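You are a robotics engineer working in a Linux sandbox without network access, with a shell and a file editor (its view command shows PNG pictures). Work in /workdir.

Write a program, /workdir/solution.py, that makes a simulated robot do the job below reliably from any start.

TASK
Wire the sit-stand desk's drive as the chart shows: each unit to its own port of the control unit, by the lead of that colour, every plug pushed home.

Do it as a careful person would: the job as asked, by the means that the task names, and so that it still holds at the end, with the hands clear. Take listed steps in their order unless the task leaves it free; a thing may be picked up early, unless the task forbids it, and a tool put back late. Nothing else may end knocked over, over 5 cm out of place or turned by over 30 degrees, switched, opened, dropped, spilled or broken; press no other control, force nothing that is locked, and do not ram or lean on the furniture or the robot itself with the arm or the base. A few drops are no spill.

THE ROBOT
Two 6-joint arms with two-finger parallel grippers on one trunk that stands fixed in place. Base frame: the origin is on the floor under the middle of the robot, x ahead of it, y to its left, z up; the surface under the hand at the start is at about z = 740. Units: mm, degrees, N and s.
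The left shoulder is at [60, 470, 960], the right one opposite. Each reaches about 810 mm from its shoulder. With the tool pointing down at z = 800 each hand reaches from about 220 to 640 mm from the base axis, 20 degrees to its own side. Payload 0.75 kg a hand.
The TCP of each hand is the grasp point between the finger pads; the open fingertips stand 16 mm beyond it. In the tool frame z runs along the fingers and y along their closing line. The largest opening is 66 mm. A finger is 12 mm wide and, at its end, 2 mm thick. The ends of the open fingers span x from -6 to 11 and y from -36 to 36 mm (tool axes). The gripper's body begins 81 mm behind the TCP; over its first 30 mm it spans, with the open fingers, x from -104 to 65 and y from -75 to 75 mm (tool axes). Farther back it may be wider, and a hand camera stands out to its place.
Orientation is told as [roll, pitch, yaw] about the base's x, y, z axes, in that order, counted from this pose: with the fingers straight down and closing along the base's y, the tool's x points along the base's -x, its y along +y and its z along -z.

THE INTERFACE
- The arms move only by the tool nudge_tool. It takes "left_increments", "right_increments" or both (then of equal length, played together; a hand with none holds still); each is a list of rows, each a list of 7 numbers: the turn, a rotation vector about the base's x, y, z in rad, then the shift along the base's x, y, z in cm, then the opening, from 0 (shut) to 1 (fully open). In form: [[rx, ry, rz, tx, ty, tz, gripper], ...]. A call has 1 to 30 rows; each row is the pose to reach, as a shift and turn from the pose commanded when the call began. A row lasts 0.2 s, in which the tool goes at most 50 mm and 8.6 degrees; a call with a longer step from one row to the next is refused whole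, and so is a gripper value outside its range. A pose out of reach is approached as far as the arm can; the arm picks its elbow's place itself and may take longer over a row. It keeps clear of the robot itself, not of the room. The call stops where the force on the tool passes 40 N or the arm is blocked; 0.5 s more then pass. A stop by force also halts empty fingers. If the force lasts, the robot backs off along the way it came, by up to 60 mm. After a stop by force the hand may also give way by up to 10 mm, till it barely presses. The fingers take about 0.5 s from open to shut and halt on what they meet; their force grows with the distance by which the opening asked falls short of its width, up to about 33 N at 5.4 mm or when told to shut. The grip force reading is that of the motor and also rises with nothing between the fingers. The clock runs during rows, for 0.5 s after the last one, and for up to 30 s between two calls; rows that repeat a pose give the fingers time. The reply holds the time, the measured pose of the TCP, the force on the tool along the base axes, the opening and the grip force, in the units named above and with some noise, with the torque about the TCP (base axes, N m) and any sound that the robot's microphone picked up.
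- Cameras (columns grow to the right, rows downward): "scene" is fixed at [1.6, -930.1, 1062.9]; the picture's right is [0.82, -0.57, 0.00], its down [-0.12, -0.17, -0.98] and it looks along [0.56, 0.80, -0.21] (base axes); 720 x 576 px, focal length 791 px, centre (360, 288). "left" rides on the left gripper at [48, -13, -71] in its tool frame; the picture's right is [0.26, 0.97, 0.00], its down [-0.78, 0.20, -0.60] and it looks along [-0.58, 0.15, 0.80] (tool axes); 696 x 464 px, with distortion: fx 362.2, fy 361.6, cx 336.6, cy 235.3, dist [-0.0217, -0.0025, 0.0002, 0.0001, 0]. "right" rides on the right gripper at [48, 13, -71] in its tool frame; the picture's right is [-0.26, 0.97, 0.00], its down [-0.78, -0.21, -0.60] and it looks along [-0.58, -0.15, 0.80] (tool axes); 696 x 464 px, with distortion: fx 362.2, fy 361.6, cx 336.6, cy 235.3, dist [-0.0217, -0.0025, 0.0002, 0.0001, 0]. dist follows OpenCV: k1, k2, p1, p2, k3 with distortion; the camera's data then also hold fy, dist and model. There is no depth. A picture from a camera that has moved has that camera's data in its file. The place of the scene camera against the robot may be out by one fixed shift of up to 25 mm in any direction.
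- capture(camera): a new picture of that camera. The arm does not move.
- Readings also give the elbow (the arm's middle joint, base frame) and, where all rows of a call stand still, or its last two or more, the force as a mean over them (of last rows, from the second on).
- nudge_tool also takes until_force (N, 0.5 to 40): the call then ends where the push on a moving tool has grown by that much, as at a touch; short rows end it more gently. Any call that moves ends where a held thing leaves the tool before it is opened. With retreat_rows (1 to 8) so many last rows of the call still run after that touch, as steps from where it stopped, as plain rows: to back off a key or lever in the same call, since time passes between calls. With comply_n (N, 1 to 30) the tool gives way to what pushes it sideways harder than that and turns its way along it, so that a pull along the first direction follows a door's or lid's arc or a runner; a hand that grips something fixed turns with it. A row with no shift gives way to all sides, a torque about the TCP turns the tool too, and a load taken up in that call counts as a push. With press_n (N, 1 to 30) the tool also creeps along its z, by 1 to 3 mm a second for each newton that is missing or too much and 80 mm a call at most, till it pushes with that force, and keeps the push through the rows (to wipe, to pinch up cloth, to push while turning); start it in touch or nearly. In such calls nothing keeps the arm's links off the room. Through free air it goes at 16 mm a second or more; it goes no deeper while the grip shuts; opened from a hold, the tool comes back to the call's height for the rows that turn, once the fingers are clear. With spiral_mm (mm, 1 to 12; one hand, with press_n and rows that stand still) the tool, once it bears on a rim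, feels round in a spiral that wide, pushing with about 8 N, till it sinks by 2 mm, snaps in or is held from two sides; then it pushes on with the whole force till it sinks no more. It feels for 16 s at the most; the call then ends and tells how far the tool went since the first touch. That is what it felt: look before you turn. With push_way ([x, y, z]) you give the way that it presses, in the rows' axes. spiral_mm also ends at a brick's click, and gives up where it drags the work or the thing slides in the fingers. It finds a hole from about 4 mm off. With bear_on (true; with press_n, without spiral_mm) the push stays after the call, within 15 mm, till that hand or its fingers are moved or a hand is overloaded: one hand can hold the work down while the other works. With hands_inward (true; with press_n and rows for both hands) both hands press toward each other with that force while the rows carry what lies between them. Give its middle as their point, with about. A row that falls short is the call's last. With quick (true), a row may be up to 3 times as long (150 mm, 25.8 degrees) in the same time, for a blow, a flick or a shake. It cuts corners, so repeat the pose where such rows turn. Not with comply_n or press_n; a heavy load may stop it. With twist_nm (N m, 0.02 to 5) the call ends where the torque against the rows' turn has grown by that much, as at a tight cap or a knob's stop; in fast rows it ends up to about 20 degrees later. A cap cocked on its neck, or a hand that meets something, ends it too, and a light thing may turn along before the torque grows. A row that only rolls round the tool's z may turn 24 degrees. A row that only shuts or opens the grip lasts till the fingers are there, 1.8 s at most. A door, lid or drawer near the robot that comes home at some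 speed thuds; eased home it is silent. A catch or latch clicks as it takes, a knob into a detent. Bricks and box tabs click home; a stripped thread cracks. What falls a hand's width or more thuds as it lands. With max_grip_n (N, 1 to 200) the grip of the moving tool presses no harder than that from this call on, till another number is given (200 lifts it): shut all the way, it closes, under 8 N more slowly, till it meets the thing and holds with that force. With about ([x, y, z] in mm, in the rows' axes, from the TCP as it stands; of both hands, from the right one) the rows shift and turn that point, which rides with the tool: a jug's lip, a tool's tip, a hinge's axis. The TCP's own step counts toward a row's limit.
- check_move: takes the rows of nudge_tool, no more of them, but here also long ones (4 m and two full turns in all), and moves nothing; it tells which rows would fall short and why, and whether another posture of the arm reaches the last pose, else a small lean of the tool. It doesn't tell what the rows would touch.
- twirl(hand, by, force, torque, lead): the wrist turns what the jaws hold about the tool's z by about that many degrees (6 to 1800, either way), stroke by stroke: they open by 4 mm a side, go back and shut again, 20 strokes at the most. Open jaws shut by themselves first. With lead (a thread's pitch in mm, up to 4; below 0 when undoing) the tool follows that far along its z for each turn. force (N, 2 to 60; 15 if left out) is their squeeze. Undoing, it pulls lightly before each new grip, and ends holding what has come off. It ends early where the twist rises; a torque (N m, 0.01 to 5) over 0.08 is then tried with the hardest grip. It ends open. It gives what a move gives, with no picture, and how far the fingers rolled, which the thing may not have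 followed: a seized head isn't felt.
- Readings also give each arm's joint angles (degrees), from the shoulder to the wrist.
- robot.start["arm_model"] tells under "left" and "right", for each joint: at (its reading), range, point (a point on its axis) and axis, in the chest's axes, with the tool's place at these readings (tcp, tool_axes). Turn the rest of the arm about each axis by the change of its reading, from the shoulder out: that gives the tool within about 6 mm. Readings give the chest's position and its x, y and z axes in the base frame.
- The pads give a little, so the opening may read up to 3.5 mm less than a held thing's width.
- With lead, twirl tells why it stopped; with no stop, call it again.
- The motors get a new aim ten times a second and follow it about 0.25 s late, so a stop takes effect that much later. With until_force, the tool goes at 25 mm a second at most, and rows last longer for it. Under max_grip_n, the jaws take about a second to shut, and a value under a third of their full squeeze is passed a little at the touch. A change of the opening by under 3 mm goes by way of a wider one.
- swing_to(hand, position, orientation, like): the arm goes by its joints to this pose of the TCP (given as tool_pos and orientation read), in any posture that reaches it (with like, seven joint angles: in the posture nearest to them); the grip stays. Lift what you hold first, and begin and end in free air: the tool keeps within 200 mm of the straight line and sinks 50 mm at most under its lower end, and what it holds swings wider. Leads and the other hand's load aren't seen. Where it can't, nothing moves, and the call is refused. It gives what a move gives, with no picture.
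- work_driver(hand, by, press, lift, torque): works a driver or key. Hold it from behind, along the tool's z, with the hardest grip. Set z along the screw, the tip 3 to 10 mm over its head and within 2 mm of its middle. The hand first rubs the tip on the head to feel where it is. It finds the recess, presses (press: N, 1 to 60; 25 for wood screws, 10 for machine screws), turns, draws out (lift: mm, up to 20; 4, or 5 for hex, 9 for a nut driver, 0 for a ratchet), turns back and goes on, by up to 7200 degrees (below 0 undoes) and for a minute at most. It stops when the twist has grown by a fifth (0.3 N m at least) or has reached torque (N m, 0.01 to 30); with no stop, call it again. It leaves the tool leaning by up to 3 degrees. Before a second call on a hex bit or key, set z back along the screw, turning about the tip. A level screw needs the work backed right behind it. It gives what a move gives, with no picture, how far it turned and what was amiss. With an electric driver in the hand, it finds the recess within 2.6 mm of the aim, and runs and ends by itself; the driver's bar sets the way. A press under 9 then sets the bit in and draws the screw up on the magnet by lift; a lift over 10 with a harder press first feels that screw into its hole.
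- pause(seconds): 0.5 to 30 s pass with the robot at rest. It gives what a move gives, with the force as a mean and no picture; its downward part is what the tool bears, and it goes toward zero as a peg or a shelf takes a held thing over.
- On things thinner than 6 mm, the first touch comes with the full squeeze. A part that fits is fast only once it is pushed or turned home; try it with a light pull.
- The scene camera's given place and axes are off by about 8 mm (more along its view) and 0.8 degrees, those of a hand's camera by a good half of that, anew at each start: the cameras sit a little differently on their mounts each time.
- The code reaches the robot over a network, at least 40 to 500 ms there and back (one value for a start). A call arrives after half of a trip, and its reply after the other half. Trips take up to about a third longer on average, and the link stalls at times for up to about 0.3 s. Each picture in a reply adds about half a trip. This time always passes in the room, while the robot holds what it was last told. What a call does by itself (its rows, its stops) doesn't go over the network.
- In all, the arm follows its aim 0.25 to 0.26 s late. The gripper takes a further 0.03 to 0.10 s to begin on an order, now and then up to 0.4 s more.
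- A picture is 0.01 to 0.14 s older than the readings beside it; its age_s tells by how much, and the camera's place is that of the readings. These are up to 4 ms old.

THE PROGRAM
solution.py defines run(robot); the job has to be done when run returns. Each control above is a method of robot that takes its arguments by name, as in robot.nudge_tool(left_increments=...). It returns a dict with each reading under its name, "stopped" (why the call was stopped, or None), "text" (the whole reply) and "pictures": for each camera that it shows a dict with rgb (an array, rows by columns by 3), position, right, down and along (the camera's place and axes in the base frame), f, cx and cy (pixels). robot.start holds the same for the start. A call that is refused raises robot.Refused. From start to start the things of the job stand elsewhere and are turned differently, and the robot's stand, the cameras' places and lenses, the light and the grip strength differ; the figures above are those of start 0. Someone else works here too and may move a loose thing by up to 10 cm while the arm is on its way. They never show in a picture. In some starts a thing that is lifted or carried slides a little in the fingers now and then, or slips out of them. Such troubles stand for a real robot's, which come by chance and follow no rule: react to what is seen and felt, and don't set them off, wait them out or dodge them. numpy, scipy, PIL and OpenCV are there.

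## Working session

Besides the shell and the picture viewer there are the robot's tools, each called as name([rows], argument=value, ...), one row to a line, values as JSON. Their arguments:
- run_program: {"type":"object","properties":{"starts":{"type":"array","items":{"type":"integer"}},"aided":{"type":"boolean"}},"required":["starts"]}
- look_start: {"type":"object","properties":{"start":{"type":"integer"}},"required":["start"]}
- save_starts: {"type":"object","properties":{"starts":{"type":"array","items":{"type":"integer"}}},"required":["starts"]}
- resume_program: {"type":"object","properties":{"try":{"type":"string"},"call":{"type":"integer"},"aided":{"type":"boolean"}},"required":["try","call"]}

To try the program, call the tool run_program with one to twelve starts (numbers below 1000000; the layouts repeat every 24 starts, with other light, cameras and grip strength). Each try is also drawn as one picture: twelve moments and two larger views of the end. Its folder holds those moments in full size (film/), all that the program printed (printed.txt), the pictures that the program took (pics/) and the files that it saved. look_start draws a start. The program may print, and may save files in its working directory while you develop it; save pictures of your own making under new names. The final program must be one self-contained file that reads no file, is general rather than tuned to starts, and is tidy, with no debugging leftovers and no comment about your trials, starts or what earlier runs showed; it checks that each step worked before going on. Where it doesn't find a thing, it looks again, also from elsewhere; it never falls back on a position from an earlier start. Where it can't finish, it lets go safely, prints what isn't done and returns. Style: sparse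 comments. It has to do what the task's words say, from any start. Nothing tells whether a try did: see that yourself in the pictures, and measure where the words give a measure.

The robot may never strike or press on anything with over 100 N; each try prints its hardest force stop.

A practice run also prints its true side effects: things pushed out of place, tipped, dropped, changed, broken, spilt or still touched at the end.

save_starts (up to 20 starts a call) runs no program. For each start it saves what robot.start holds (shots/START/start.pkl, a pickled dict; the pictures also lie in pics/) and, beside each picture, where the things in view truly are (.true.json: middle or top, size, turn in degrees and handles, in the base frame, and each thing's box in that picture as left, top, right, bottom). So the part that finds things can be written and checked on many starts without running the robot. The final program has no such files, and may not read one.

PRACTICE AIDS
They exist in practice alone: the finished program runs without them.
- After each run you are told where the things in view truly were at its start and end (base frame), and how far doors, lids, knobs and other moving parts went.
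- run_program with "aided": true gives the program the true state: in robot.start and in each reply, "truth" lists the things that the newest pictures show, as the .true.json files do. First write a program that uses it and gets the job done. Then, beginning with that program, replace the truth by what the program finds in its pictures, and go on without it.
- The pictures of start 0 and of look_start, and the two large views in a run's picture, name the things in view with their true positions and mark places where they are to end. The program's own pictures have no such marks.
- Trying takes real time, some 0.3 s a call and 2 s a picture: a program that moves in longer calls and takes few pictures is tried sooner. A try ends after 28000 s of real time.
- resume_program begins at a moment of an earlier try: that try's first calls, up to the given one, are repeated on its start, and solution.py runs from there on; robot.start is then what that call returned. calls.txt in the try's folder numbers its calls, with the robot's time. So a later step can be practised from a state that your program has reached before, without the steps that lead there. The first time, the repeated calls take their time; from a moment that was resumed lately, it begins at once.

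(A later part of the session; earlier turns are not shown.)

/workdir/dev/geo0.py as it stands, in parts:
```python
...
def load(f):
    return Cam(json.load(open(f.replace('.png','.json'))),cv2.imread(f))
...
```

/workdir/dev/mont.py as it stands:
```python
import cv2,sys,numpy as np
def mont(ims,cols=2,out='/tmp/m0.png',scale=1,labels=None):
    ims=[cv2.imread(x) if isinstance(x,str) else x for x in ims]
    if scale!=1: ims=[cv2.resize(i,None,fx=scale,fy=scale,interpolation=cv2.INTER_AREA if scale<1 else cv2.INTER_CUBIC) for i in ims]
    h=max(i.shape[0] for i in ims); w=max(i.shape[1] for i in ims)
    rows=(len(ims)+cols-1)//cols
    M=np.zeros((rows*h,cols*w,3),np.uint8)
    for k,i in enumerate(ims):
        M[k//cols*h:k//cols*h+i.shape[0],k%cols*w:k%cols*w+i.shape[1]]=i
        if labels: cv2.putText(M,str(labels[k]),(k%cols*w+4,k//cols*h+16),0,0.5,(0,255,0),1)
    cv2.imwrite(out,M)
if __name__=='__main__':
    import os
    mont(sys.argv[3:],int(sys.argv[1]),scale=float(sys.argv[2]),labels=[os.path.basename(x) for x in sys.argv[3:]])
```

View /tmp/m0.png

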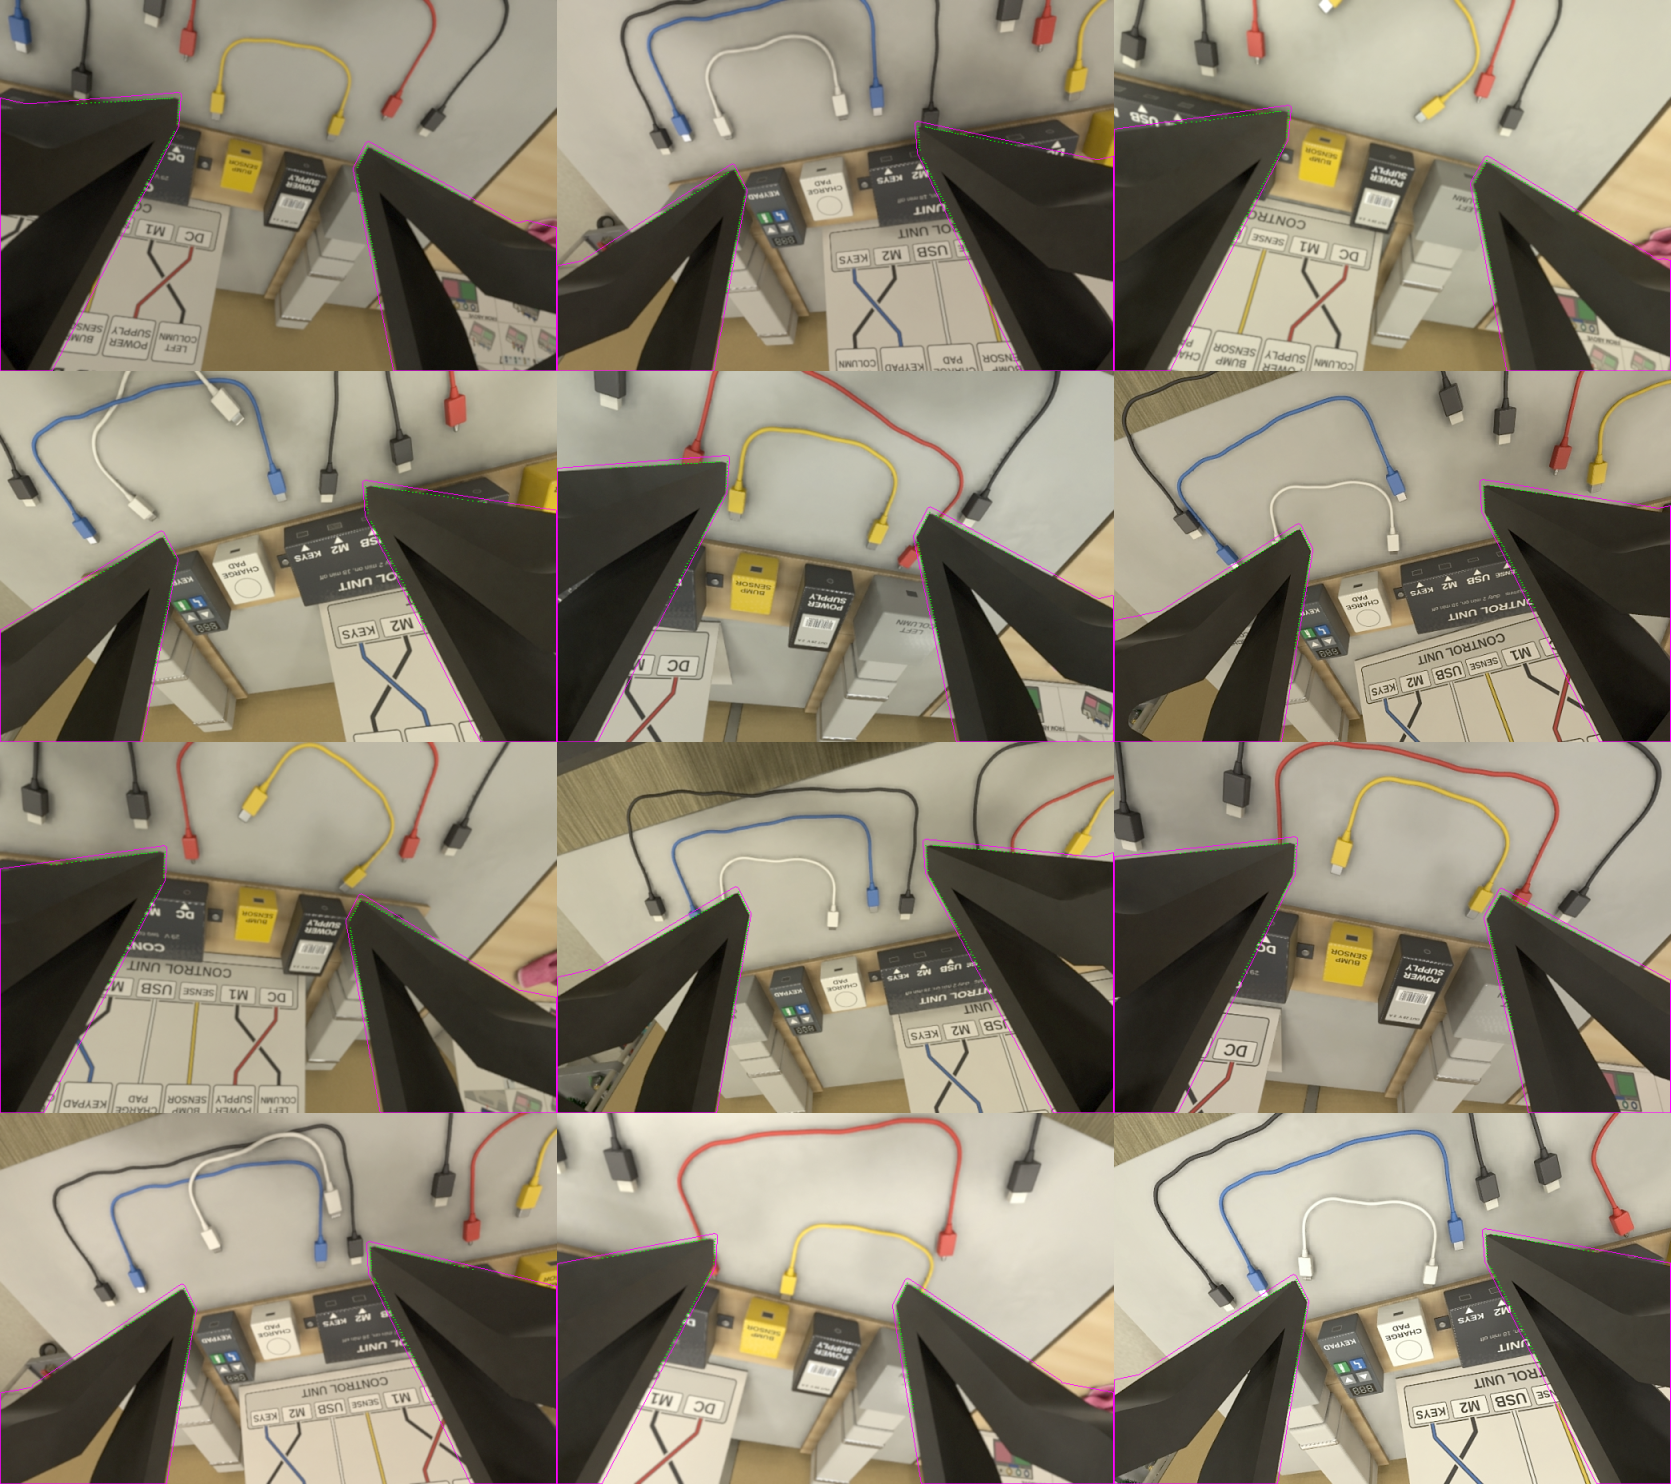

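```bash
cd /workdir; ls; ls src dev runs; cat src/p1_geometry.py
```

```text
dev
pics
runs
shots
solution.py
src
start0
dev:
ba0.py
ba1.py
ba2.py
ba3.py
ba4.py
ba5.py
base0.py
fing.py
fing2.py
fing3.py
geo0.py
kin0.py
lib.py
mont.py
t_fing.py

runs:
003_start0
004_start0
005_start0

src:
p1_geometry.py
p2_vision.py
"""Wires the sit-stand desk's drive: six leads, twelve plugs.

Places are kept in the frame of the board that carries the units: its origin is on the table
under the middle of the control unit's front, x runs into the units, y to the left, z up.
Poses are 4 x 4 matrices in mm; a twist is a shift in mm and a rotation vector in degrees.
"""
import cv2
import numpy as np
from scipy.spatial.transform import Rotation

DOWN = np.diag([-1.0, 1.0, -1.0])
SOCKET_Z = 42.0

# name: middle y, half width, top z, depth, shade
UNITS = {
    "control unit": (0, 124.8, 59.7, 109.4, "dark"),
    "left column": (390, 47.5, 82.1, 99.7, "pale"),
    "power supply": (280, 32.0, 57.5, 124.7, "dark"),
    "bump sensor": (190, 25.0, 58.2, 59.2, "yellow"),
    "charge pad": (-190, 31.1, 58.0, 79.7, "pale"),
    "keypad": (-280, 28.9, 57.4, 129.1, "dark"),
    "right column": (-390, 47.5, 82.1, 99.7, "pale"),
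}

# unit, colour of its lead, port of the control unit, y of that port
CHART = [
    ("left column", "black", "M1", 60),
    ("power supply", "red", "DC", 100),
    ("bump sensor", "yellow", "SENSE", 20),
    ("charge pad", "white", "USB", -20),
    ("keypad", "blue", "KEYS", -100),
    ("right column", "black", "M2", -60),
]

# colour: body (length, width, height), tip (length, width, height), half size of the socket's rim
PLUGS = {
    "black": ((28, 20, 16), (10, 14, 9.5), (7.92, 5.63)),
    "red": ((28, 17, 13), (9, 5.5, 5.5), (3.43, 3.43)),
    "yellow": ((28, 17, 13), (12, 12, 8), (6.9, 4.95)),
    "blue": ((28, 17, 13), (12, 12, 8), (6.9, 4.95)),
    "white": ((28, 17, 13), (12, 12, 4.5), (7.01, 3.22)),
}
BOOT = (11.0, 4.2, 3.0)


def pose(place=(0, 0, 0), axes=np.eye(3)):
    axes = np.asarray(axes, float)
    out = np.zeros(np.broadcast_shapes(axes.shape[:-2], np.shape(place)[:-1]) + (4, 4))
    out[..., :3, :3], out[..., :3, 3], out[..., 3, 3] = axes, place, 1
    return out


def euler(roll=0.0, pitch=0.0, yaw=0.0):
    return Rotation.from_euler("xyz", [roll, pitch, yaw], degrees=True).as_matrix()


def angles(at):
    return Rotation.from_matrix(at[:3, :3]).as_euler("xyz", degrees=True)


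def inv(at):
    back = np.swapaxes(at[..., :3, :3], -1, -2)
    return pose(-(back @ at[..., :3, 3:])[..., 0], back)


def exp(twist):
    twist = np.asarray(twist, float)
    turn = Rotation.from_rotvec(np.radians(twist[..., 3:]).reshape(-1, 3)).as_matrix()
    return pose(twist[..., :3], turn.reshape(twist.shape[:-1] + (3, 3)))


def log(at):
    turn = Rotation.from_matrix(at[..., :3, :3].reshape(-1, 3, 3)).as_rotvec(degrees=True)
    return np.concatenate([at[..., :3, 3], turn.reshape(at.shape[:-2] + (3,))], -1)


def adjoint(at):
    axes, (x, y, z) = at[:3, :3], np.radians(at[:3, 3])
    lever = np.array([[0, -z, y], [z, 0, -x], [-y, x, 0]])
    return np.block([[axes, lever @ axes], [np.zeros((3, 3)), axes]])


def apply(at, points):
    return np.asarray(points, float) @ np.swapaxes(at[..., :3, :3], -1, -2) + (
        at[..., None, :3, 3] if at.ndim > 2 else at[:3, 3])


def shifted(at, x=0.0, y=0.0, z=0.0):
    return pose((x, y, z)) @ at


def unit(v):
    return v / (np.linalg.norm(v, axis=-1, keepdims=True) + 1e-9)


def spread(*sigmas):
    return np.diag(np.square(np.array(sigmas, float)))


def corners(low, high):
    return np.array([(x, y, z) for x in (low[0], high[0]) for y in (low[1], high[1]) for z in (low[2], high[2])], float)


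STEP, RIM, OUTLINE = 0, 1, 2


class Shape:
    """Sample points on the edges of rounded boxes, rods and drawn lines."""

    def __init__(self):
        self.rows, self.solids = np.zeros((0, 16)), np.zeros((0, 2, 3))

    def add(self, points, along, u=(0, 0, 0), v=(0, 0, 0), radius=0.0, side=0, kind=STEP, weight=1.0):
        rows = np.zeros((len(points), 16))
        rows[:, :3], rows[:, 3:6], rows[:, 6:9], rows[:, 9:12] = points, along, u, v
        rows[:, 12], rows[:, 13:] = radius, (side, kind, weight)
        self.rows = np.vstack([self.rows, rows])

    def solid(self, low, high, inset):
        self.solids = np.concatenate([self.solids, [[np.add(low, inset), np.subtract(high, inset)]]])

    def line(self, a, b, count, **how):
        a, b = np.array(a, float), np.array(b, float)
        self.add(a + (np.arange(count)[:, None] + 0.5) / count * (b - a), unit(b - a), **how)

    def box(self, low, high, radius, counts, **how):
        inner, axes = np.array([np.add(low, radius), np.subtract(high, radius)], float), np.eye(3)
        for k, i, j in ((0, 1, 2), (1, 0, 2), (2, 0, 1)):
            for si, sj in ((0, 0), (0, 1), (1, 0), (1, 1)):
                ends = inner.copy()
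                ends[:, i], ends[:, j] = inner[si, i], inner[sj, j]
                self.line(*ends, counts[k], u=axes[i] * (2 * si - 1), v=axes[j] * (2 * sj - 1), radius=radius, **how)
        self.solid(low, high, 0.5 * radius + 0.05)

    def rod(self, x0, x1, r0, r1, count, **how):
        radius = r0 + (np.arange(count) + 0.5) / count * (r1 - r0)
        for side in (-1, 1):
            self.line((x0, 0, 0), (x1, 0, 0), count, radius=radius, side=side, **how)

    def edges(self, eye):
        """What shows from the eye: points, directions, outward normals, kinds, weights, row numbers."""
        base, along, u, v = (self.rows[:, k:k + 3] for k in (0, 3, 6, 9))
        radius, side, kind, weight = self.rows[:, 12:].T
        sight = eye - base
        a, b = (sight * u).sum(1), (sight * v).sum(1)
        rounded = np.abs(v).sum(1) > 0
        crease = rounded & (a > 0) & (b > 0)
        out = unit(np.where(crease[:, None], u + v, np.abs(b)[:, None] * u + np.abs(a)[:, None] * v))
        out = np.where(side[:, None] != 0, side[:, None] * unit(np.cross(along, sight)), out)
        points = base + radius[:, None] * out
        ray = eye - points
        ray[np.abs(ray) < 1e-9] = 1e-9
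        hits = (self.solids[None] - points[:, None, None]) / ray[:, None, None]
        enter, leave = hits.min(2).max(2), hits.max(2).min(2)
        hidden = ((enter < leave) & (leave > 0) & (enter < 1)).any(1) | (rounded & (a < 0) & (b < 0))
        keep = np.nonzero(~hidden)[0]
        kind, weight = np.where(crease, STEP, kind), np.where(crease, 0.15, 1) * weight
        return points[keep], along[keep], out[keep], kind[keep], weight[keep], keep


def sockets():
    """Every socket: its name, its y, the colour of its lead and the unit that has it."""
    for name, colour, port, y in CHART:
        yield port, y, colour, "control unit"
        yield name, UNITS[name][0], colour, name


def board_shape():
    shape = Shape()
    shape.solid((-2, -460, -5), (120, 460, 12), 0.6)
    shape.line((-2.0, -457, 0.8), (-2.0, 457, 0.8), 180)
    shape.line((-2.1, -457, 10.6), (-2.1, 457, 10.6), 180, weight=0.2)
    for y in (-459.5, 459.5):
        shape.line((2, y, 11.8), (110, y, 11.8), 20, weight=0.5)
    for y, half, top, depth, _ in UNITS.values():
        counts = [int(size / 4) - 1 for size in (depth, 2 * half, top - 12)]
        shape.box((0, y - half, 12), (depth, y + half, top), 3.3, counts)
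    for _, y, colour, owner in sockets():
        dark = UNITS[owner][4] == "dark"
        w, h = np.array(PLUGS[colour][2]) - (0 if dark else 0.43)
        how = dict(kind=RIM if dark else STEP, weight=2.0)
        if colour == "red":
            c, s = np.cos(np.arange(16) * np.pi / 8), np.sin(np.arange(16) * np.pi / 8)
            shape.add(np.c_[0 * c, y + w * c, SOCKET_Z + w * s], np.c_[0 * c, -s, c], **how)
            continue
        for k in (-1, 1):
            shape.line((0, y - w + 1, SOCKET_Z + k * h), (0, y + w - 1, SOCKET_Z + k * h), 6, **how)
            shape.line((0, y + k * w, SOCKET_Z - h + 1), (0, y + k * w, SOCKET_Z + h - 1), 4, **how)
    return shape


def board_patches():
    """Points on the faces of the board and units, with the faces' normals and shades."""
    found = []

    def face(origin, a, b, normal, shade):
        i, j = np.meshgrid(*[(np.arange(n) + 0.5) / n for n in (max(1, round(np.linalg.norm(e) / 9)) for e in (a, b))])
        found.extend((origin + s * np.array(a) + t * np.array(b), normal, shade) for s, t in zip(i.ravel(), j.ravel()))

    face((-2, -460, 0), (0, 920, 0), (0, 0, 12), (-1, 0, 0), "wood")
    face((0, -460, 12), (0, 920, 0), (54, 0, 0), (0, 0, 1), "wood")
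    face((-22, -480, 0), (0, 960, 0), (18, 0, 0), (0, 0, 1), "pale")
    for y, half, top, depth, shade in UNITS.values():
        face((0, y - half, 12), (0, 2 * half, 0), (0, 0, top - 12), (-1, 0, 0), shade)
        face((0, y - half, top), (0, 2 * half, 0), (54, 0, 0), (0, 0, 1), shade)
    return [np.array(column) for column in zip(*found)]


def plug_shape(colour):
    """The plug's frame: origin in the middle of the body's front, x along the tip, z up."""
    (length, width, height), (tip, tip_w, tip_h), _ = PLUGS[colour]
    shape = Shape()
    shape.box((-length, -width / 2, -height / 2), (0, width / 2, height / 2), 1.5, (12, 10, 6), kind=OUTLINE)
    shape.rod(-length - BOOT[0], -length, BOOT[2], BOOT[1], 6, kind=OUTLINE, weight=0.6)
    shape.solid((-length - 25, -3.6, -3.6), (-length, 3.6, 3.6), 0)
    shape.rows = shape.rows[~((shape.rows[:, 13] == 0) & (shape.rows[:, 0] < -length))]
    if colour == "red":
        shape.rod(0, tip - 2, tip_w / 2, tip_w / 2, 4, weight=0.4)
    else:
        shape.box((-1, -tip_w / 2, -tip_h / 2), (tip, tip_w / 2, tip_h / 2), 0.4, (5, 6, 3), weight=0.5)
    return shape


def plug_hull(colour):
    (length, width, height), (tip, tip_w, tip_h), _ = PLUGS[colour]
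    return [corners((-length, -width / 2, -height / 2), (0, width / 2, height / 2)),
            corners((0, -tip_w / 2, -tip_h / 2), (tip, tip_w / 2, tip_h / 2)),
            corners((-length - 25, -4, -4), (-length, 4, 4))]


# Outline of a finger in tool axes, y counted from its pad: back edge, end, front edge.
FINGER = np.array([(17.2, 15.6, -20), (9.8, 1.4, 14.8), (11.6, 0.1, 13.5), (0.6, 0.0, 13.0), (-12.2, 3.4, -25)])
FINGERTIP = np.array([6.0, 0.0, 14.0])


def finger_shape(gap):
    shape = Shape()
    for side in (-1, 1):
        p = (FINGER + (0, gap / 2, 0)) * (1, side, 1)
        for a, b, count in ((p[0], p[1], 30), (p[2], p[3], 10), (p[3], p[4], 40)):
            shape.line(a + 0.05 * (b - a), b - 0.05 * (b - a), count, side=side, kind=OUTLINE)
    return shape


def finger_hulls(gap):
    blade = np.vstack([FINGER, [(20, 21, -33), (-24, 6.5, -60), (-10, 30, -60), (18, 5, -33)]])
    knuckle = corners((-10, 7, -62), (14, 30, -34)).tolist() + corners((14, 7, -62), (27, 30, -41)).tolist()
    return [(np.array(part) + (0, gap / 2, 0)) * (1, side, 1) for side in (-1, 1) for part in (blade, knuckle)]


BOARD, PATCHES = board_shape(), board_patches()
PLUG_SHAPES = {colour: plug_shape(colour) for colour in PLUGS}
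```

```bash
cd /workdir; cat src/p2_vision.py; cat dev/lib.py; cat dev/kin0.py; cat dev/base0.py; cat dev/t_fing.py
```

```text
# How each colour stands out from the table, as weights on the square roots of red, green and blue.
TINTS = {
    "black": (-0.6, -0.6, -0.6),
    "white": (1.6, 1.6, 1.6),
    "red": (2.6, -2.6, 0.0),
    "yellow": (1.0, 1.0, -2.0),
    "blue": (-2.6, 0.0, 2.6),
}


def ramp(x, low, high):
    return np.clip((x - low) / (high - low), 0, 1)


class Picture:
    def __init__(self, shot):
        self.rgb = np.asarray(shot["rgb"])
        self.size = np.array(self.rgb.shape[1::-1])
        self.focal = np.array([shot["f"], shot.get("fy", shot["f"])])
        self.centre = np.array([shot["cx"], shot["cy"]])
        self.dist = np.array(shot.get("dist", np.zeros(5)), float)
        axes = Rotation.from_matrix(np.array([shot["right"], shot["down"], shot["along"]], float).T).as_matrix()
        self.read = pose(shot["position"], axes)
        self.covered = np.zeros(self.rgb.shape[:2], np.uint8)
        self.camera = None
        self.balance(np.percentile(self.rgb[:120].reshape(-1, 3), 70, axis=0))

    def balance(self, table):
        self.tone = cv2.GaussianBlur(np.sqrt(self.rgb / table).astype(np.float32), (0, 0), 0.7)

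    def project(self, points):
        xy = points[..., :2] / np.maximum(points[..., 2:], 5)
        x, y = xy[..., 0], xy[..., 1]
        k1, k2, p1, p2, k3 = self.dist
        r = np.minimum(x * x + y * y, 2.5)
        scale = 1 + r * (k1 + r * (k2 + r * k3))
        bent = np.stack([x * scale + 2 * p1 * x * y + p2 * (r + 2 * x * x),
                         y * scale + p1 * (r + 2 * y * y) + 2 * p2 * x * y], -1)
        return bent * self.focal + self.centre

    def sample(self, image, uv):
        flat = uv.reshape(-1, uv.shape[-2], 2).astype(np.float32)
        got = cv2.remap(image, flat, None, cv2.INTER_LINEAR, borderMode=cv2.BORDER_REPLICATE)
        return got.reshape(uv.shape[:-1] + image.shape[2:])

    def shows(self, uv, covered=None):
        inside = ((uv > 2) & (uv < self.size - 3)).all(-1)
        u, v = np.moveaxis(np.clip(uv, 0, self.size - 1).astype(int), -1, 0)
        return inside & ((self.covered if covered is None else covered)[v, u] == 0)

    def silhouette(self, at, hulls, margin):
        mask = np.zeros_like(self.covered)
        for hull in hulls:
            points = apply(at, hull)
            if (points[:, 2] > 10).any():
                outline = cv2.convexHull(np.clip(self.project(points), -4000, 4000).astype(np.int32))
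                cv2.fillConvexPoly(mask, outline, 1)
        kernel = cv2.getStructuringElement(cv2.MORPH_ELLIPSE, (2 * abs(margin) + 1,) * 2)
        return (cv2.dilate if margin > 0 else cv2.erode)(mask, kernel)

    def tint(self, colour):
        return self.tone @ np.array(TINTS[colour], np.float32)

    def shades(self):
        red, green, blue = np.moveaxis(self.tone, -1, 0)
        light = green + 0.02
        warm = (red - blue) / light
        plain = 1 - ramp(np.abs(warm), 0.1, 0.2)
        return {
            "wood": ramp(warm, 0.12, 0.22) * (1 - ramp(warm, 0.5, 0.62)) * ramp(light, 0.35, 0.5),
            "yellow": ramp(warm, 0.5, 0.62) * ramp(light, 0.45, 0.6) * (1 - ramp(red / light, 1.3, 1.45)),
            "dark": 1 - ramp(light, 0.58, 0.72),
            "pale": plain * ramp(light, 0.58, 0.72),
        }


class Fit:
    """A shape's pose in the camera's frame, fitted to the edges in one picture."""

    def __init__(self, picture, shape, prior, cov, colour=None, covered=None, farthest=520):
        self.picture, self.shape, self.prior, self.cov = picture, shape, prior, cov
        self.colour, self.covered, self.farthest = colour, covered, farthest
        self.at, self.info, self.share, self.count, self.score = prior, np.zeros((6, 6)), 0.0, 0, 0.0

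    def visible(self):
        points, along, out, kind, weight, rows = self.shape.edges(inv(self.at)[:3, 3])
        seen = apply(self.at, points)
        uv = self.picture.project(seen)
        ok = self.picture.shows(uv, self.covered) & (seen[:, 2] > 25) & (np.linalg.norm(seen, axis=1) < self.farthest)
        run = unit(self.picture.project(apply(self.at, points + 0.2 * along)) - uv)
        normal = run[:, ::-1] * (-1, 1)
        outward = ((self.picture.project(apply(self.at, points + 0.2 * out)) - uv) * normal).sum(1)
        normal *= np.where(outward < 0, -1, 1)[:, None]
        return [x[ok] for x in (points, uv, run, normal, kind, weight, rows)]

    def search(self, score, levels, count=500, cov=None):
        """Narrowing random search; score(poses, level) rates many poses at once."""
        random = np.random.default_rng(0)
        root = np.linalg.cholesky(self.cov if cov is None else cov)
        start, best = self.at, np.zeros((1, 6))
        for n, level in enumerate(levels):
            if n == 0:
                trials = random.normal(size=(3 * count, 6))
            else:
                scatter = np.linalg.cholesky(np.cov(best.T) * 0.3 + np.eye(6) * (0.3 * 0.6 ** n) ** 2)
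                trials = best[random.integers(len(best), size=count)] + random.normal(size=(count, 6)) @ scatter.T
            trials = np.vstack([best, trials])
            rating = score(start @ exp(trials @ root.T), level) - 0.003 * (trials ** 2).sum(1)
            order = np.argsort(-rating)[:20]
            best, self.score = trials[order], rating[order[0]]
        self.at = start @ exp(root @ best[0])
        return self

    def search_outline(self, levels, count=400, cov=None, cap=0.35):
        points, _, _, normal, kind, weight, _ = self.visible()
        points, normal, weight = (x[kind == OUTLINE] for x in (points, normal, weight))
        if len(points) < 10:
            return self
        tint = self.picture.tint(self.colour)
        blurred = {level: cv2.GaussianBlur(tint, (0, 0), 0.5 * level) for level in set(levels)}

        def score(poses, level):
            uv = self.picture.project(apply(poses, points))
            inner, outer = (self.picture.sample(blurred[level], uv + k * level * normal) for k in (-1, 1))
            rise = np.tanh((inner - outer) / cap) * self.picture.shows(uv, self.covered)
            return rise @ weight / weight.sum()

        return self.search(score, levels, count, cov)

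    def match(self, reach):
        points, uv, run, normal, kind, weight, rows = self.visible()
        if len(points) == 0:
            return points, uv, normal, weight, rows
        steps = np.arange(-reach - 2, reach + 2.1, 0.5)
        line = uv[:, None] + steps[:, None] * normal[:, None]
        tone = sum(self.picture.sample(self.picture.tone, line + k * run[:, None]) for k in (-1.3, 0, 1.3)) / 3
        change = tone[:, 2:-6] - tone[:, 6:-2]
        strength = np.linalg.norm(change, axis=2)
        if self.colour:
            signed = change @ unit(np.array(TINTS[self.colour]))
            strength = np.where(kind[:, None] == OUTLINE, np.maximum(signed, 0.4 * strength), strength)
        before, after = tone[:, :-8], tone[:, 8:]
        ridge = 3 * (tone[:, 4:-4] - 0.5 * np.maximum(before, after) - 0.25 * (before + after)).mean(2)
        strength, steps = np.where(kind[:, None] == RIM, ridge, strength), steps[4:-4]
        left, middle, right = strength[:, :-2], strength[:, 1:-1], strength[:, 2:]
        peaks = np.where((middle >= left) & (middle > right), np.maximum(middle, 0), 0)
        k = np.argmax(np.sqrt(peaks) * np.exp(-0.5 * (steps[1:-1] / (0.9 * reach)) ** 2), axis=1)
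        left, middle, right, peak = (x[np.arange(len(k)), k] for x in (left, middle, right, peaks))
        offset = steps[k + 1] + 0.25 * np.clip((left - right) / np.minimum(left - 2 * middle + right, -1e-6), -2, 2)
        return points, uv + offset[:, None] * normal, normal, weight * ramp(peak, 0.015, 0.07), rows

    def refine(self, reaches):
        stiff = np.linalg.inv(self.cov)
        nudges = exp(0.01 * np.eye(6))
        for reach in reaches:
            points, target, normal, weight, self.rows = self.match(reach)
            self.count = len(points)
            if self.count < 8:
                self.info, self.share = np.zeros((6, 6)), 0.0
                break
            for _ in range(3):
                uv = self.picture.project(apply(self.at, points))
                slope = ((self.picture.project(apply(self.at @ nudges, points)) - uv) * normal).sum(2).T / 0.01
                self.miss = ((target - uv) * normal).sum(1)
                trust = weight / (1 + (self.miss / max(0.3 * reach, 0.7)) ** 2) * min(1, 3 / reach)
                self.info = slope.T @ (slope * trust[:, None])
                pull = slope.T @ (trust * self.miss) + stiff @ log(inv(self.at) @ self.prior)
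                self.at = self.at @ exp(np.linalg.solve(self.info + stiff, pull))
            self.good = (np.abs(self.miss) < 1.0) & (weight > 0)
            full = self.shape.rows[self.rows, 15] * np.where(weight > 0, 1, 1)
            self.share = float((np.minimum(weight / 0.15, full) * self.good).sum() / full.sum())
        return self

    def strain(self):
        """How far the fit has left its prior, in standard deviations."""
        away = log(inv(self.prior) @ self.at)
        return float(np.sqrt(away @ np.linalg.solve(self.cov, away)))
import glob,os,sys,json,pickle
for f in sorted(glob.glob('/workdir/src/p*.py')): exec(compile(open(f).read(),f,'exec'))
sys.path.insert(0,'/workdir/dev')
from mont import mont
np.set_printoptions(suppress=True,precision=2,linewidth=200)
def shot(f):
    d=json.load(open(f.replace('.png','.json'))); d['rgb']=cv2.imread(f)[...,::-1].copy(); return d
def canvas(pic,gamma=.7): return np.ascontiguousarray((255*(pic.rgb[...,::-1]/255.)**gamma).astype(np.uint8))
def overlay(im,fit,col=(0,255,0),s=1):
    for u in fit.visible()[1]: cv2.circle(im,tuple(np.round((u+.5)*s-.5).astype(int)),1,col,-1) if s>1 else cv2.rectangle(im,tuple(np.round(u).astype(int)),tuple(np.round(u).astype(int)+[1,0]),col)
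    return im
def outline(im,mask,col=(255,0,255)):
    cv2.drawContours(im,cv2.findContours(mask,cv2.RETR_LIST,cv2.CHAIN_APPROX_NONE)[0],-1,col,1); return im
def toolpose(r,side): return pose(r[side+'_tool_pos'],euler(*r[side+'_orientation'])@DOWN)
import numpy as np,pickle
from scipy.spatial.transform import Rotation as Rot
R0=np.diag([-1.,1,-1])
def rot(rpy): return Rot.from_euler('xyz',rpy,degrees=True).as_matrix()@R0
class Kin:
    def __init__(s,st,side):
        m=st['arm_model'][side]; k=[0,1,3,4,5,6]
        s.at=np.array(m['at'])[k]; s.pt=np.array(m['point'])[k]+[0,0,960]; s.ax=np.array(m['axis'])[k]; s.ax/=np.linalg.norm(s.ax,axis=1)[:,None]
        s.tcp=np.array(m['tcp'])+[0,0,960]; u,_,v=np.linalg.svd(np.array(m['tool_axes']).T); s.R=u@v; s.rng=np.array(m['range'])[k]
    def fk(s,q,jac=False):
        Q=Rot.from_rotvec(s.ax*np.radians(q-s.at)[:,None]).as_matrix(); R=np.eye(3);t=np.zeros(3);A=[];O=[]
        for i in range(6):
            A.append(R@s.ax[i]);O.append(R@s.pt[i]+t)
            t=t+R@(s.pt[i]-Q[i]@s.pt[i]); R=R@Q[i]
        p=R@s.tcp+t
        if not jac: return p,R@s.R
        A=np.array(A);O=np.array(O); return p,R@s.R,np.vstack([np.cross(A,p-O).T*np.pi/180,A.T]),O
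    def ik(s,p,R,q):
        q=np.array(q,float)
        for _ in range(20):
            a,B,J,_=s.fk(q,True); e=np.r_[p-a,np.degrees(Rot.from_matrix(R@B.T).as_rotvec())]
            if np.abs(e).max()<1e-4: break
            q+=np.clip(np.linalg.solve(J.T@J+1e-4*np.eye(6),J.T@e),-20,20)
        return q
def joints(r,side): return np.array(r[side+'_joint angles'])[[0,1,3,4,5,6]]
if __name__=='__main__':
    st=pickle.load(open('shots/0/start.pkl','rb')); L=pickle.load(open('runs/004_start0/log.pkl','rb'))
    np.set_printoptions(suppress=True,precision=2,linewidth=200)
    for side,r,c in L:
        if side=='scene': continue
        K=Kin(st,side); q=joints(r,side); p,R=K.fk(q); Rr=rot(r[side+'_orientation']); pc=c['pictures'][side]
        print(side,q,p-r[side+'_tool_pos'],np.degrees(Rot.from_matrix(R@Rr.T).as_rotvec()),Rr.T@(np.array(pc['position'])-r[side+'_tool_pos']), (Rr.T@pc['along']).round(3)*100,(Rr.T@pc['right']).round(3)*100)
    for side in ('left','right'):
        K=Kin(st,side);p,R,J,O=K.fk(np.array([0,0,90,0,90,0.]),True); print(p,R,J[3:].T,O,sep='\n')
    for i in range(0,24,4):
        st=pickle.load(open(f'shots/{i}/start.pkl','rb'))
        for side in ('left','right'):
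            pc=st['pictures'][side];Rr=rot(st[side+'_orientation']); print(i,side,Rr.T@(np.array(pc['position'])-st[side+'_tool_pos']), (Rr.T@pc['along']).round(3)*100,(Rr.T@pc['right']).round(3)*100,pc['f'],pc['fy'],pc['cx'],pc['cy'],pc['dist'])
import numpy as np, pickle, time
from scipy.spatial.transform import Rotation as Rot
R0=np.diag([-1.,1,-1])
def rot(rpy): return Rot.from_euler('xyz',rpy,degrees=True).as_matrix()@R0
LOG=[]
class Arm:
    def __init__(s,robot,side):
        s.r=robot; s.side=side; st=robot.start
        s.p=np.array(st[side+'_tool_pos'],float); s.R=rot(st[side+'_orientation']); s.g=1.0
    def go(s,p,R=None,g=None,hold=2,step=35,**kw):
        if g is None: g=s.g
        if R is None: R=s.R
        d=np.array(p)-s.p; rv=Rot.from_matrix(R@s.R.T).as_rotvec()
        n=int(max(1,np.ceil(np.linalg.norm(d)/step),np.ceil(np.degrees(np.linalg.norm(rv))/7)))
        rows=[[*(rv*min(1,(i+1)/n)),*(d/10*min(1,(i+1)/n)),g] for i in range(n+hold)]
        t=time.time()
        r=s.r.nudge_tool(**{s.side+'_increments':[[float(x) for x in q] for q in rows]},**kw)
        s.p=np.array(p,float); s.R=R; s.g=g; s.last=r
        print(s.side,'go',np.round(p,1),'->',r[s.side+'_tool_pos'],r[s.side+'_orientation'],r[s.side+'_contact_force'],r[s.side+'_finger_gap'],r['stopped'],r['clock'])
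        return r
    def snap(s,cam=None):
        r=s.r.capture(camera=cam or s.side)
        LOG.append((cam or s.side,{k:v for k,v in s.last.items() if k!='pictures'},r)); return r
def dump(): pickle.dump(LOG,open('log.pkl','wb'))
exec(open('/workdir/dev/lib.py').read())
import time
ims=[];A={'left':[],'right':[]}
for i in range(24):
    st=pickle.load(open(f'shots/{i}/start.pkl','rb'))
    for side in A:
        t=time.time()
        pic=Picture(st['pictures'][side]); given=inv(toolpose(st,side))@pic.read
        Ad=adjoint(given); cov=Ad@spread(3,3,4,1,1,1)@Ad.T
        f=Fit(pic,finger_shape(st[side+'_finger_gap']),inv(given),cov,'black')
        f.search_outline((12,8,6,4,3,2),cap=.15).refine((4,3,2,2))
        d=log(inv(given)@inv(f.at)); A[side].append(d)
        print(i,side,d,round(f.score,2),round(f.share,2),round(np.median(np.abs(f.miss)),2),round(time.time()-t,2))
        if i in(4,6,8,12,15,19): ims.append(outline(overlay(canvas(pic),f),pic.silhouette(f.at,finger_hulls(66),3)))
for s in A: print(s,np.mean(A[s],0),np.std(A[s],0))
mont(ims,3,scale=.8)
```

```bash
cd /workdir; cat dev/mont.py; python3 -c "
import json,pickle,numpy as np
d=json.load(open('shots/3/pics/000_scene.true.json'))
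print(json.dumps(d)[:3500])
st=pickle.load(open('shots/3/start.pkl','rb'))
print(st.keys())
for i in range(24):
    st=pickle.load(open(f'shots/{i}/start.pkl','rb'))
    print(i,st['left_tool_pos'],st['left_orientation'],st['right_tool_pos'],st['right_orientation'],st['chest position'])
"
```

```text
import cv2,sys,numpy as np
def mont(ims,cols=2,out='/tmp/m0.png',scale=1,labels=None):
    ims=[cv2.imread(x) if isinstance(x,str) else x for x in ims]
    if scale!=1: ims=[cv2.resize(i,None,fx=scale,fy=scale,interpolation=cv2.INTER_AREA if scale<1 else cv2.INTER_CUBIC) for i in ims]
    h=max(i.shape[0] for i in ims); w=max(i.shape[1] for i in ims)
    rows=(len(ims)+cols-1)//cols
    M=np.zeros((rows*h,cols*w,3),np.uint8)
    for k,i in enumerate(ims):
        M[k//cols*h:k//cols*h+i.shape[0],k%cols*w:k%cols*w+i.shape[1]]=i
        if labels: cv2.putText(M,str(labels[k]),(k%cols*w+4,k//cols*h+16),0,0.5,(0,255,0),1)
    cv2.imwrite(out,M)
if __name__=='__main__':
    import os
    mont(sys.argv[3:],int(sys.argv[1]),scale=float(sys.argv[2]),labels=[os.path.basename(x) for x in sys.argv[3:]])
{"time_s": 0.0, "things": [{"name": "motor lead", "centre": [318.0, 68.0, 743.0], "corners": [[255.0, -100.0, 742.0], [381.0, -142.0, 748.0], [463.0, 237.0, 748.0], [341.0, 250.0, 742.0]], "top_z": 748.0, "box": [215, 247, 323, 326]}, {"name": "motor lead plug", "centre": [485.0, 233.0, 748.0], "size": [20.0, 16.0, 49.0], "yaw": -102.0, "tilt": 90, "foot_top_z": [740.0, 756.0], "box": [323, 243, 346, 252]}, {"name": "motor lead plug", "centre": [402.0, -148.0, 748.0], "size": [20.0, 16.0, 49.0], "yaw": -105.0, "tilt": 90, "foot_top_z": [740.0, 756.0], "box": [302, 315, 335, 329]}, {"name": "red lead", "centre": [321.0, 59.0, 745.0], "corners": [[292.0, 186.0, 748.0], [333.0, -76.0, 742.0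], [411.0, -82.0, 746.0], [383.0, 198.0, 747.0]], "top_z": 748.0, "box": [236, 255, 317, 313]}, {"name": "red lead plug", "centre": [405.0, 197.0, 747.0], "size": [17.0, 13.0, 48.0], "yaw": -93.0, "tilt": 89, "foot_top_z": [740.0, 754.0], "box": [286, 251, 310, 259]}, {"name": "red lead plug", "centre": [433.0, -81.0, 746.0], "size": [17.0, 13.0, 48.0], "yaw": -89.0, "tilt": 90, "foot_top_z": [740.0, 753.0], "box": [317, 299, 346, 311]}, {"name": "yellow lead", "centre": [353.0, 18.0, 743.0], "corners": [[322.0, 84.0, 742.0], [377.0, -55.0, 742.0], [427.0, -45.0, 746.0], [369.0, 114.0, 746.0]], "top_z": 746.0, "box": [257, 269, 325, 305]}, {"name": "yellow lead plug", "centre": [391.0, 123.0, 746.0], "size": [17.0, 13.0, 51.0], "yaw": -70.0, "tilt": 90, "foot_top_z": [740.0, 753.0], "box": [281, 262, 307, 273]}, {"name": "yellow lead plug", "centre": [449.0, -37.0, 746.0], "size": [17.0, 13.0, 51.0], "yaw": -70.0, "tilt": 90, "foot_top_z": [740.0, 753.0], "box": [324, 289, 352, 300]}, {"name": "motor lead", "centre": [282.0, -380.0, 739.0], "corners": [[226.0, -552.0, 738.0], [346.0, -593.0, 748.0], [425.0, -211.0, 748.0], [301.0, -195.0, 742.0]], "top_z": 748.0, "box": [176, 337, 338, 535]}, {"name": "motor lead plug", "centre": [368.0, -597.0, 748.0], "size": [20.0, 16.0, 49.0], "yaw": -102.0, "tilt": 90, "foot_top_z": [740.0, 756.0], "box": [317, 512, 373, 541]}, {"name": "motor lead plug", "centre": [447.0, -215.0, 748.0], "size": [20.0, 16.0, 49.0], "yaw": -102.0, "tilt": 90, "foot_top_z": [740.0, 756.0], "box": [338, 330, 372, 345]}, {"name": "blue lead", "centre": [329.0, -371.0, 743.0], "corners": [[282.0, -491.0, 742.0], [369.0, -526.0, 746.0], [441.0, -255.0, 746.0], [353.0, -241.0, 742.0]], "top_z": 746.0, "box": [237, 350, 354, 482]}, {"name": "blue lead plug",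 "centre": [391.0, -532.0, 746.0], "size": [17.0, 13.0, 51.0], "yaw": -105.0, "tilt": 90, "foot_top_z": [740.0, 753.0], "box": [331, 468, 384, 489]}, {"name": "blue lead plug", "centre": [463.0, -261.0, 746.0], "size": [17.0, 13.0, 51.0], "yaw": -105.0, "tilt": 90, "foot_top_z": [740.0, 753.0], "box": [354, 345, 391, 358]}, {"name": "white lead", "centre": [372.0, -388.0, 743.0], "corners": [[359.0, -461.0, 742.0], [413.0, -477.0, 746.0], [427.0, -307.0, 746.0], [372.0, -314.0, 742.0]], "top_z": 746.0, "box": [298, 368, 366, 451]}]}
dict_keys(['stopped', 'text', 'clock', 'left_tool_pos', 'left_orientation', 'left_contact_force', 'left_ft_torque', 'left_finger_gap', 'left_grip_force', 'left_joint angles', 'left_elbow', 'right_tool_pos', 'right_orientation', 'right_contact_force', 'right_ft_torque', 'right_finger_gap', 'right_grip_force', 'right_joint angles', 'right_elbow', 'chest position', 'chest axes', 'pictures', 'arm_model'])
0 [348.9, 46.4, 978.2] [0.9, 0.5, -0.2] [397.3, -266.5, 1040.9] [-0.5, 0.7, 0.2] [0.0, 0.2, 960.2]
1 [336.1, 106.1, 979.0] [0.8, 0.6, -0.2] [355.0, -219.6, 1007.2] [-0.6, 0.6, 0.2] [0.0, 0.1, 960.2]
2 [270.5, 102.5, 1088.3] [0.8, 0.4, -0.2] [267.0, -109.2, 1078.7] [-0.8, 0.4, 0.3] [-0.2, -0.0, 960.0]
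3 [346.2, 66.8, 1019.0] [0.7, 0.5, -0.2] [374.9, -350.2, 1063.7] [-0.4, 0.7, 0.0] [0.1, -0.0, 960.1]
4 [315.1, 160.2, 1053.8] [0.7, 0.5, -0.1] [325.9, -134.5, 1050.5] [-0.6, 0.5, 0.3] [0.1, -0.0, 959.9]
5 [325.9, 137.0, 1049.7] [0.7, 0.5, -0.1] [344.4, -236.4, 1032.9] [-0.4, 0.5, 0.0] [0.1, -0.1, 960.0]
6 [354.4, 221.2, 1048.2] [0.7, 0.7, -0.2] [336.5, -104.0, 1022.0] [-0.7, 0.6, 0.2] [-0.0, -0.0, 960.0]
7 [342.5, 83.0, 1018.7] [0.7, 0.6, -0.2] [353.6, -222.3, 1029.5] [-0.5, 0.5, 0.2] [0.1, -0.2, 960.0]
8 [347.7, 55.7, 978.7] [0.9, 0.5, -0.2] [333.9, -251.4, 1038.7] [-0.6, 0.6, 0.2] [0.2, -0.1, 959.9]
9 [338.7, 98.1, 979.1] [0.8, 0.4, -0.1] [312.6, -164.5, 1071.4] [-0.6, 0.5, 0.2] [0.1, -0.0, 959.9]
10 [270.9, 100.7, 1074.8] [0.8, 0.4, -0.2] [347.5, -230.7, 1086.0] [-0.5, 0.8, 0.2] [0.3, 0.1, 959.9]
11 [277.3, 80.8, 1054.4] [0.8, 0.5, -0.2] [371.7, -189.1, 980.1] [-0.7, 0.6, 0.2] [-0.0, -0.1, 959.9]
12 [370.7, 192.0, 1022.9] [0.6, 0.6, -0.2] [273.4, -91.9, 1060.9] [-0.8, 0.4, 0.3] [-0.2, -0.0, 960.0]
13 [347.5, 56.3, 978.5] [0.9, 0.5, -0.2] [357.6, -215.5, 1050.0] [-0.6, 0.6, 0.2] [-0.1, -0.2, 960.1]
14 [348.1, 51.1, 1001.3] [0.7, 0.7, -0.3] [330.2, -256.3, 1080.9] [-0.5, 0.6, 0.2] [0.1, 0.2, 960.0]
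15 [379.0, 173.8, 979.7] [0.6, 0.7, -0.2] [324.2, -139.8, 1045.7] [-0.5, 0.5, 0.3] [0.1, -0.0, 959.9]
16 [285.4, 41.0, 1038.6] [0.9, 0.5, -0.2] [343.9, -310.6, 1025.9] [-0.3, 0.6, 0.2] [-0.0, 0.0, 959.9]
17 [284.3, 48.8, 1047.4] [0.9, 0.5, -0.3] [357.9, -214.9, 1048.5] [-0.6, 0.6, 0.2] [-0.0, 0.2, 960.0]
18 [345.8, 66.2, 978.1] [0.9, 0.5, -0.3] [339.3, -242.8, 1075.8] [-0.5, 0.7, -0.1] [-0.1, -0.2, 960.1]
19 [349.3, 44.9, 978.8] [0.8, 0.5, -0.2] [363.4, -310.5, 1028.4] [-0.4, 0.6, 0.2] [0.1, 0.0, 960.0]
20 [349.2, 44.8, 978.8] [0.8, 0.5, -0.3] [412.5, -295.8, 1038.6] [-0.5, 0.7, 0.2] [0.1, 0.2, 960.0]
21 [326.8, 132.6, 1005.3] [0.7, 0.7, -0.2] [262.4, -120.4, 1070.3] [-0.7, 0.4, 0.2] [0.1, -0.1, 960.0]
22 [313.0, 163.5, 1043.8] [0.6, 0.5, -0.2] [284.1, -49.5, 1066.5] [-0.8, 0.4, 0.2] [0.1, -0.0, 959.9]
23 [265.6, 113.9, 1070.8] [0.7, 0.4, -0.1] [327.8, -129.9, 1059.2] [-0.5, 0.6, 0.4] [0.2, 0.0, 959.9]
```

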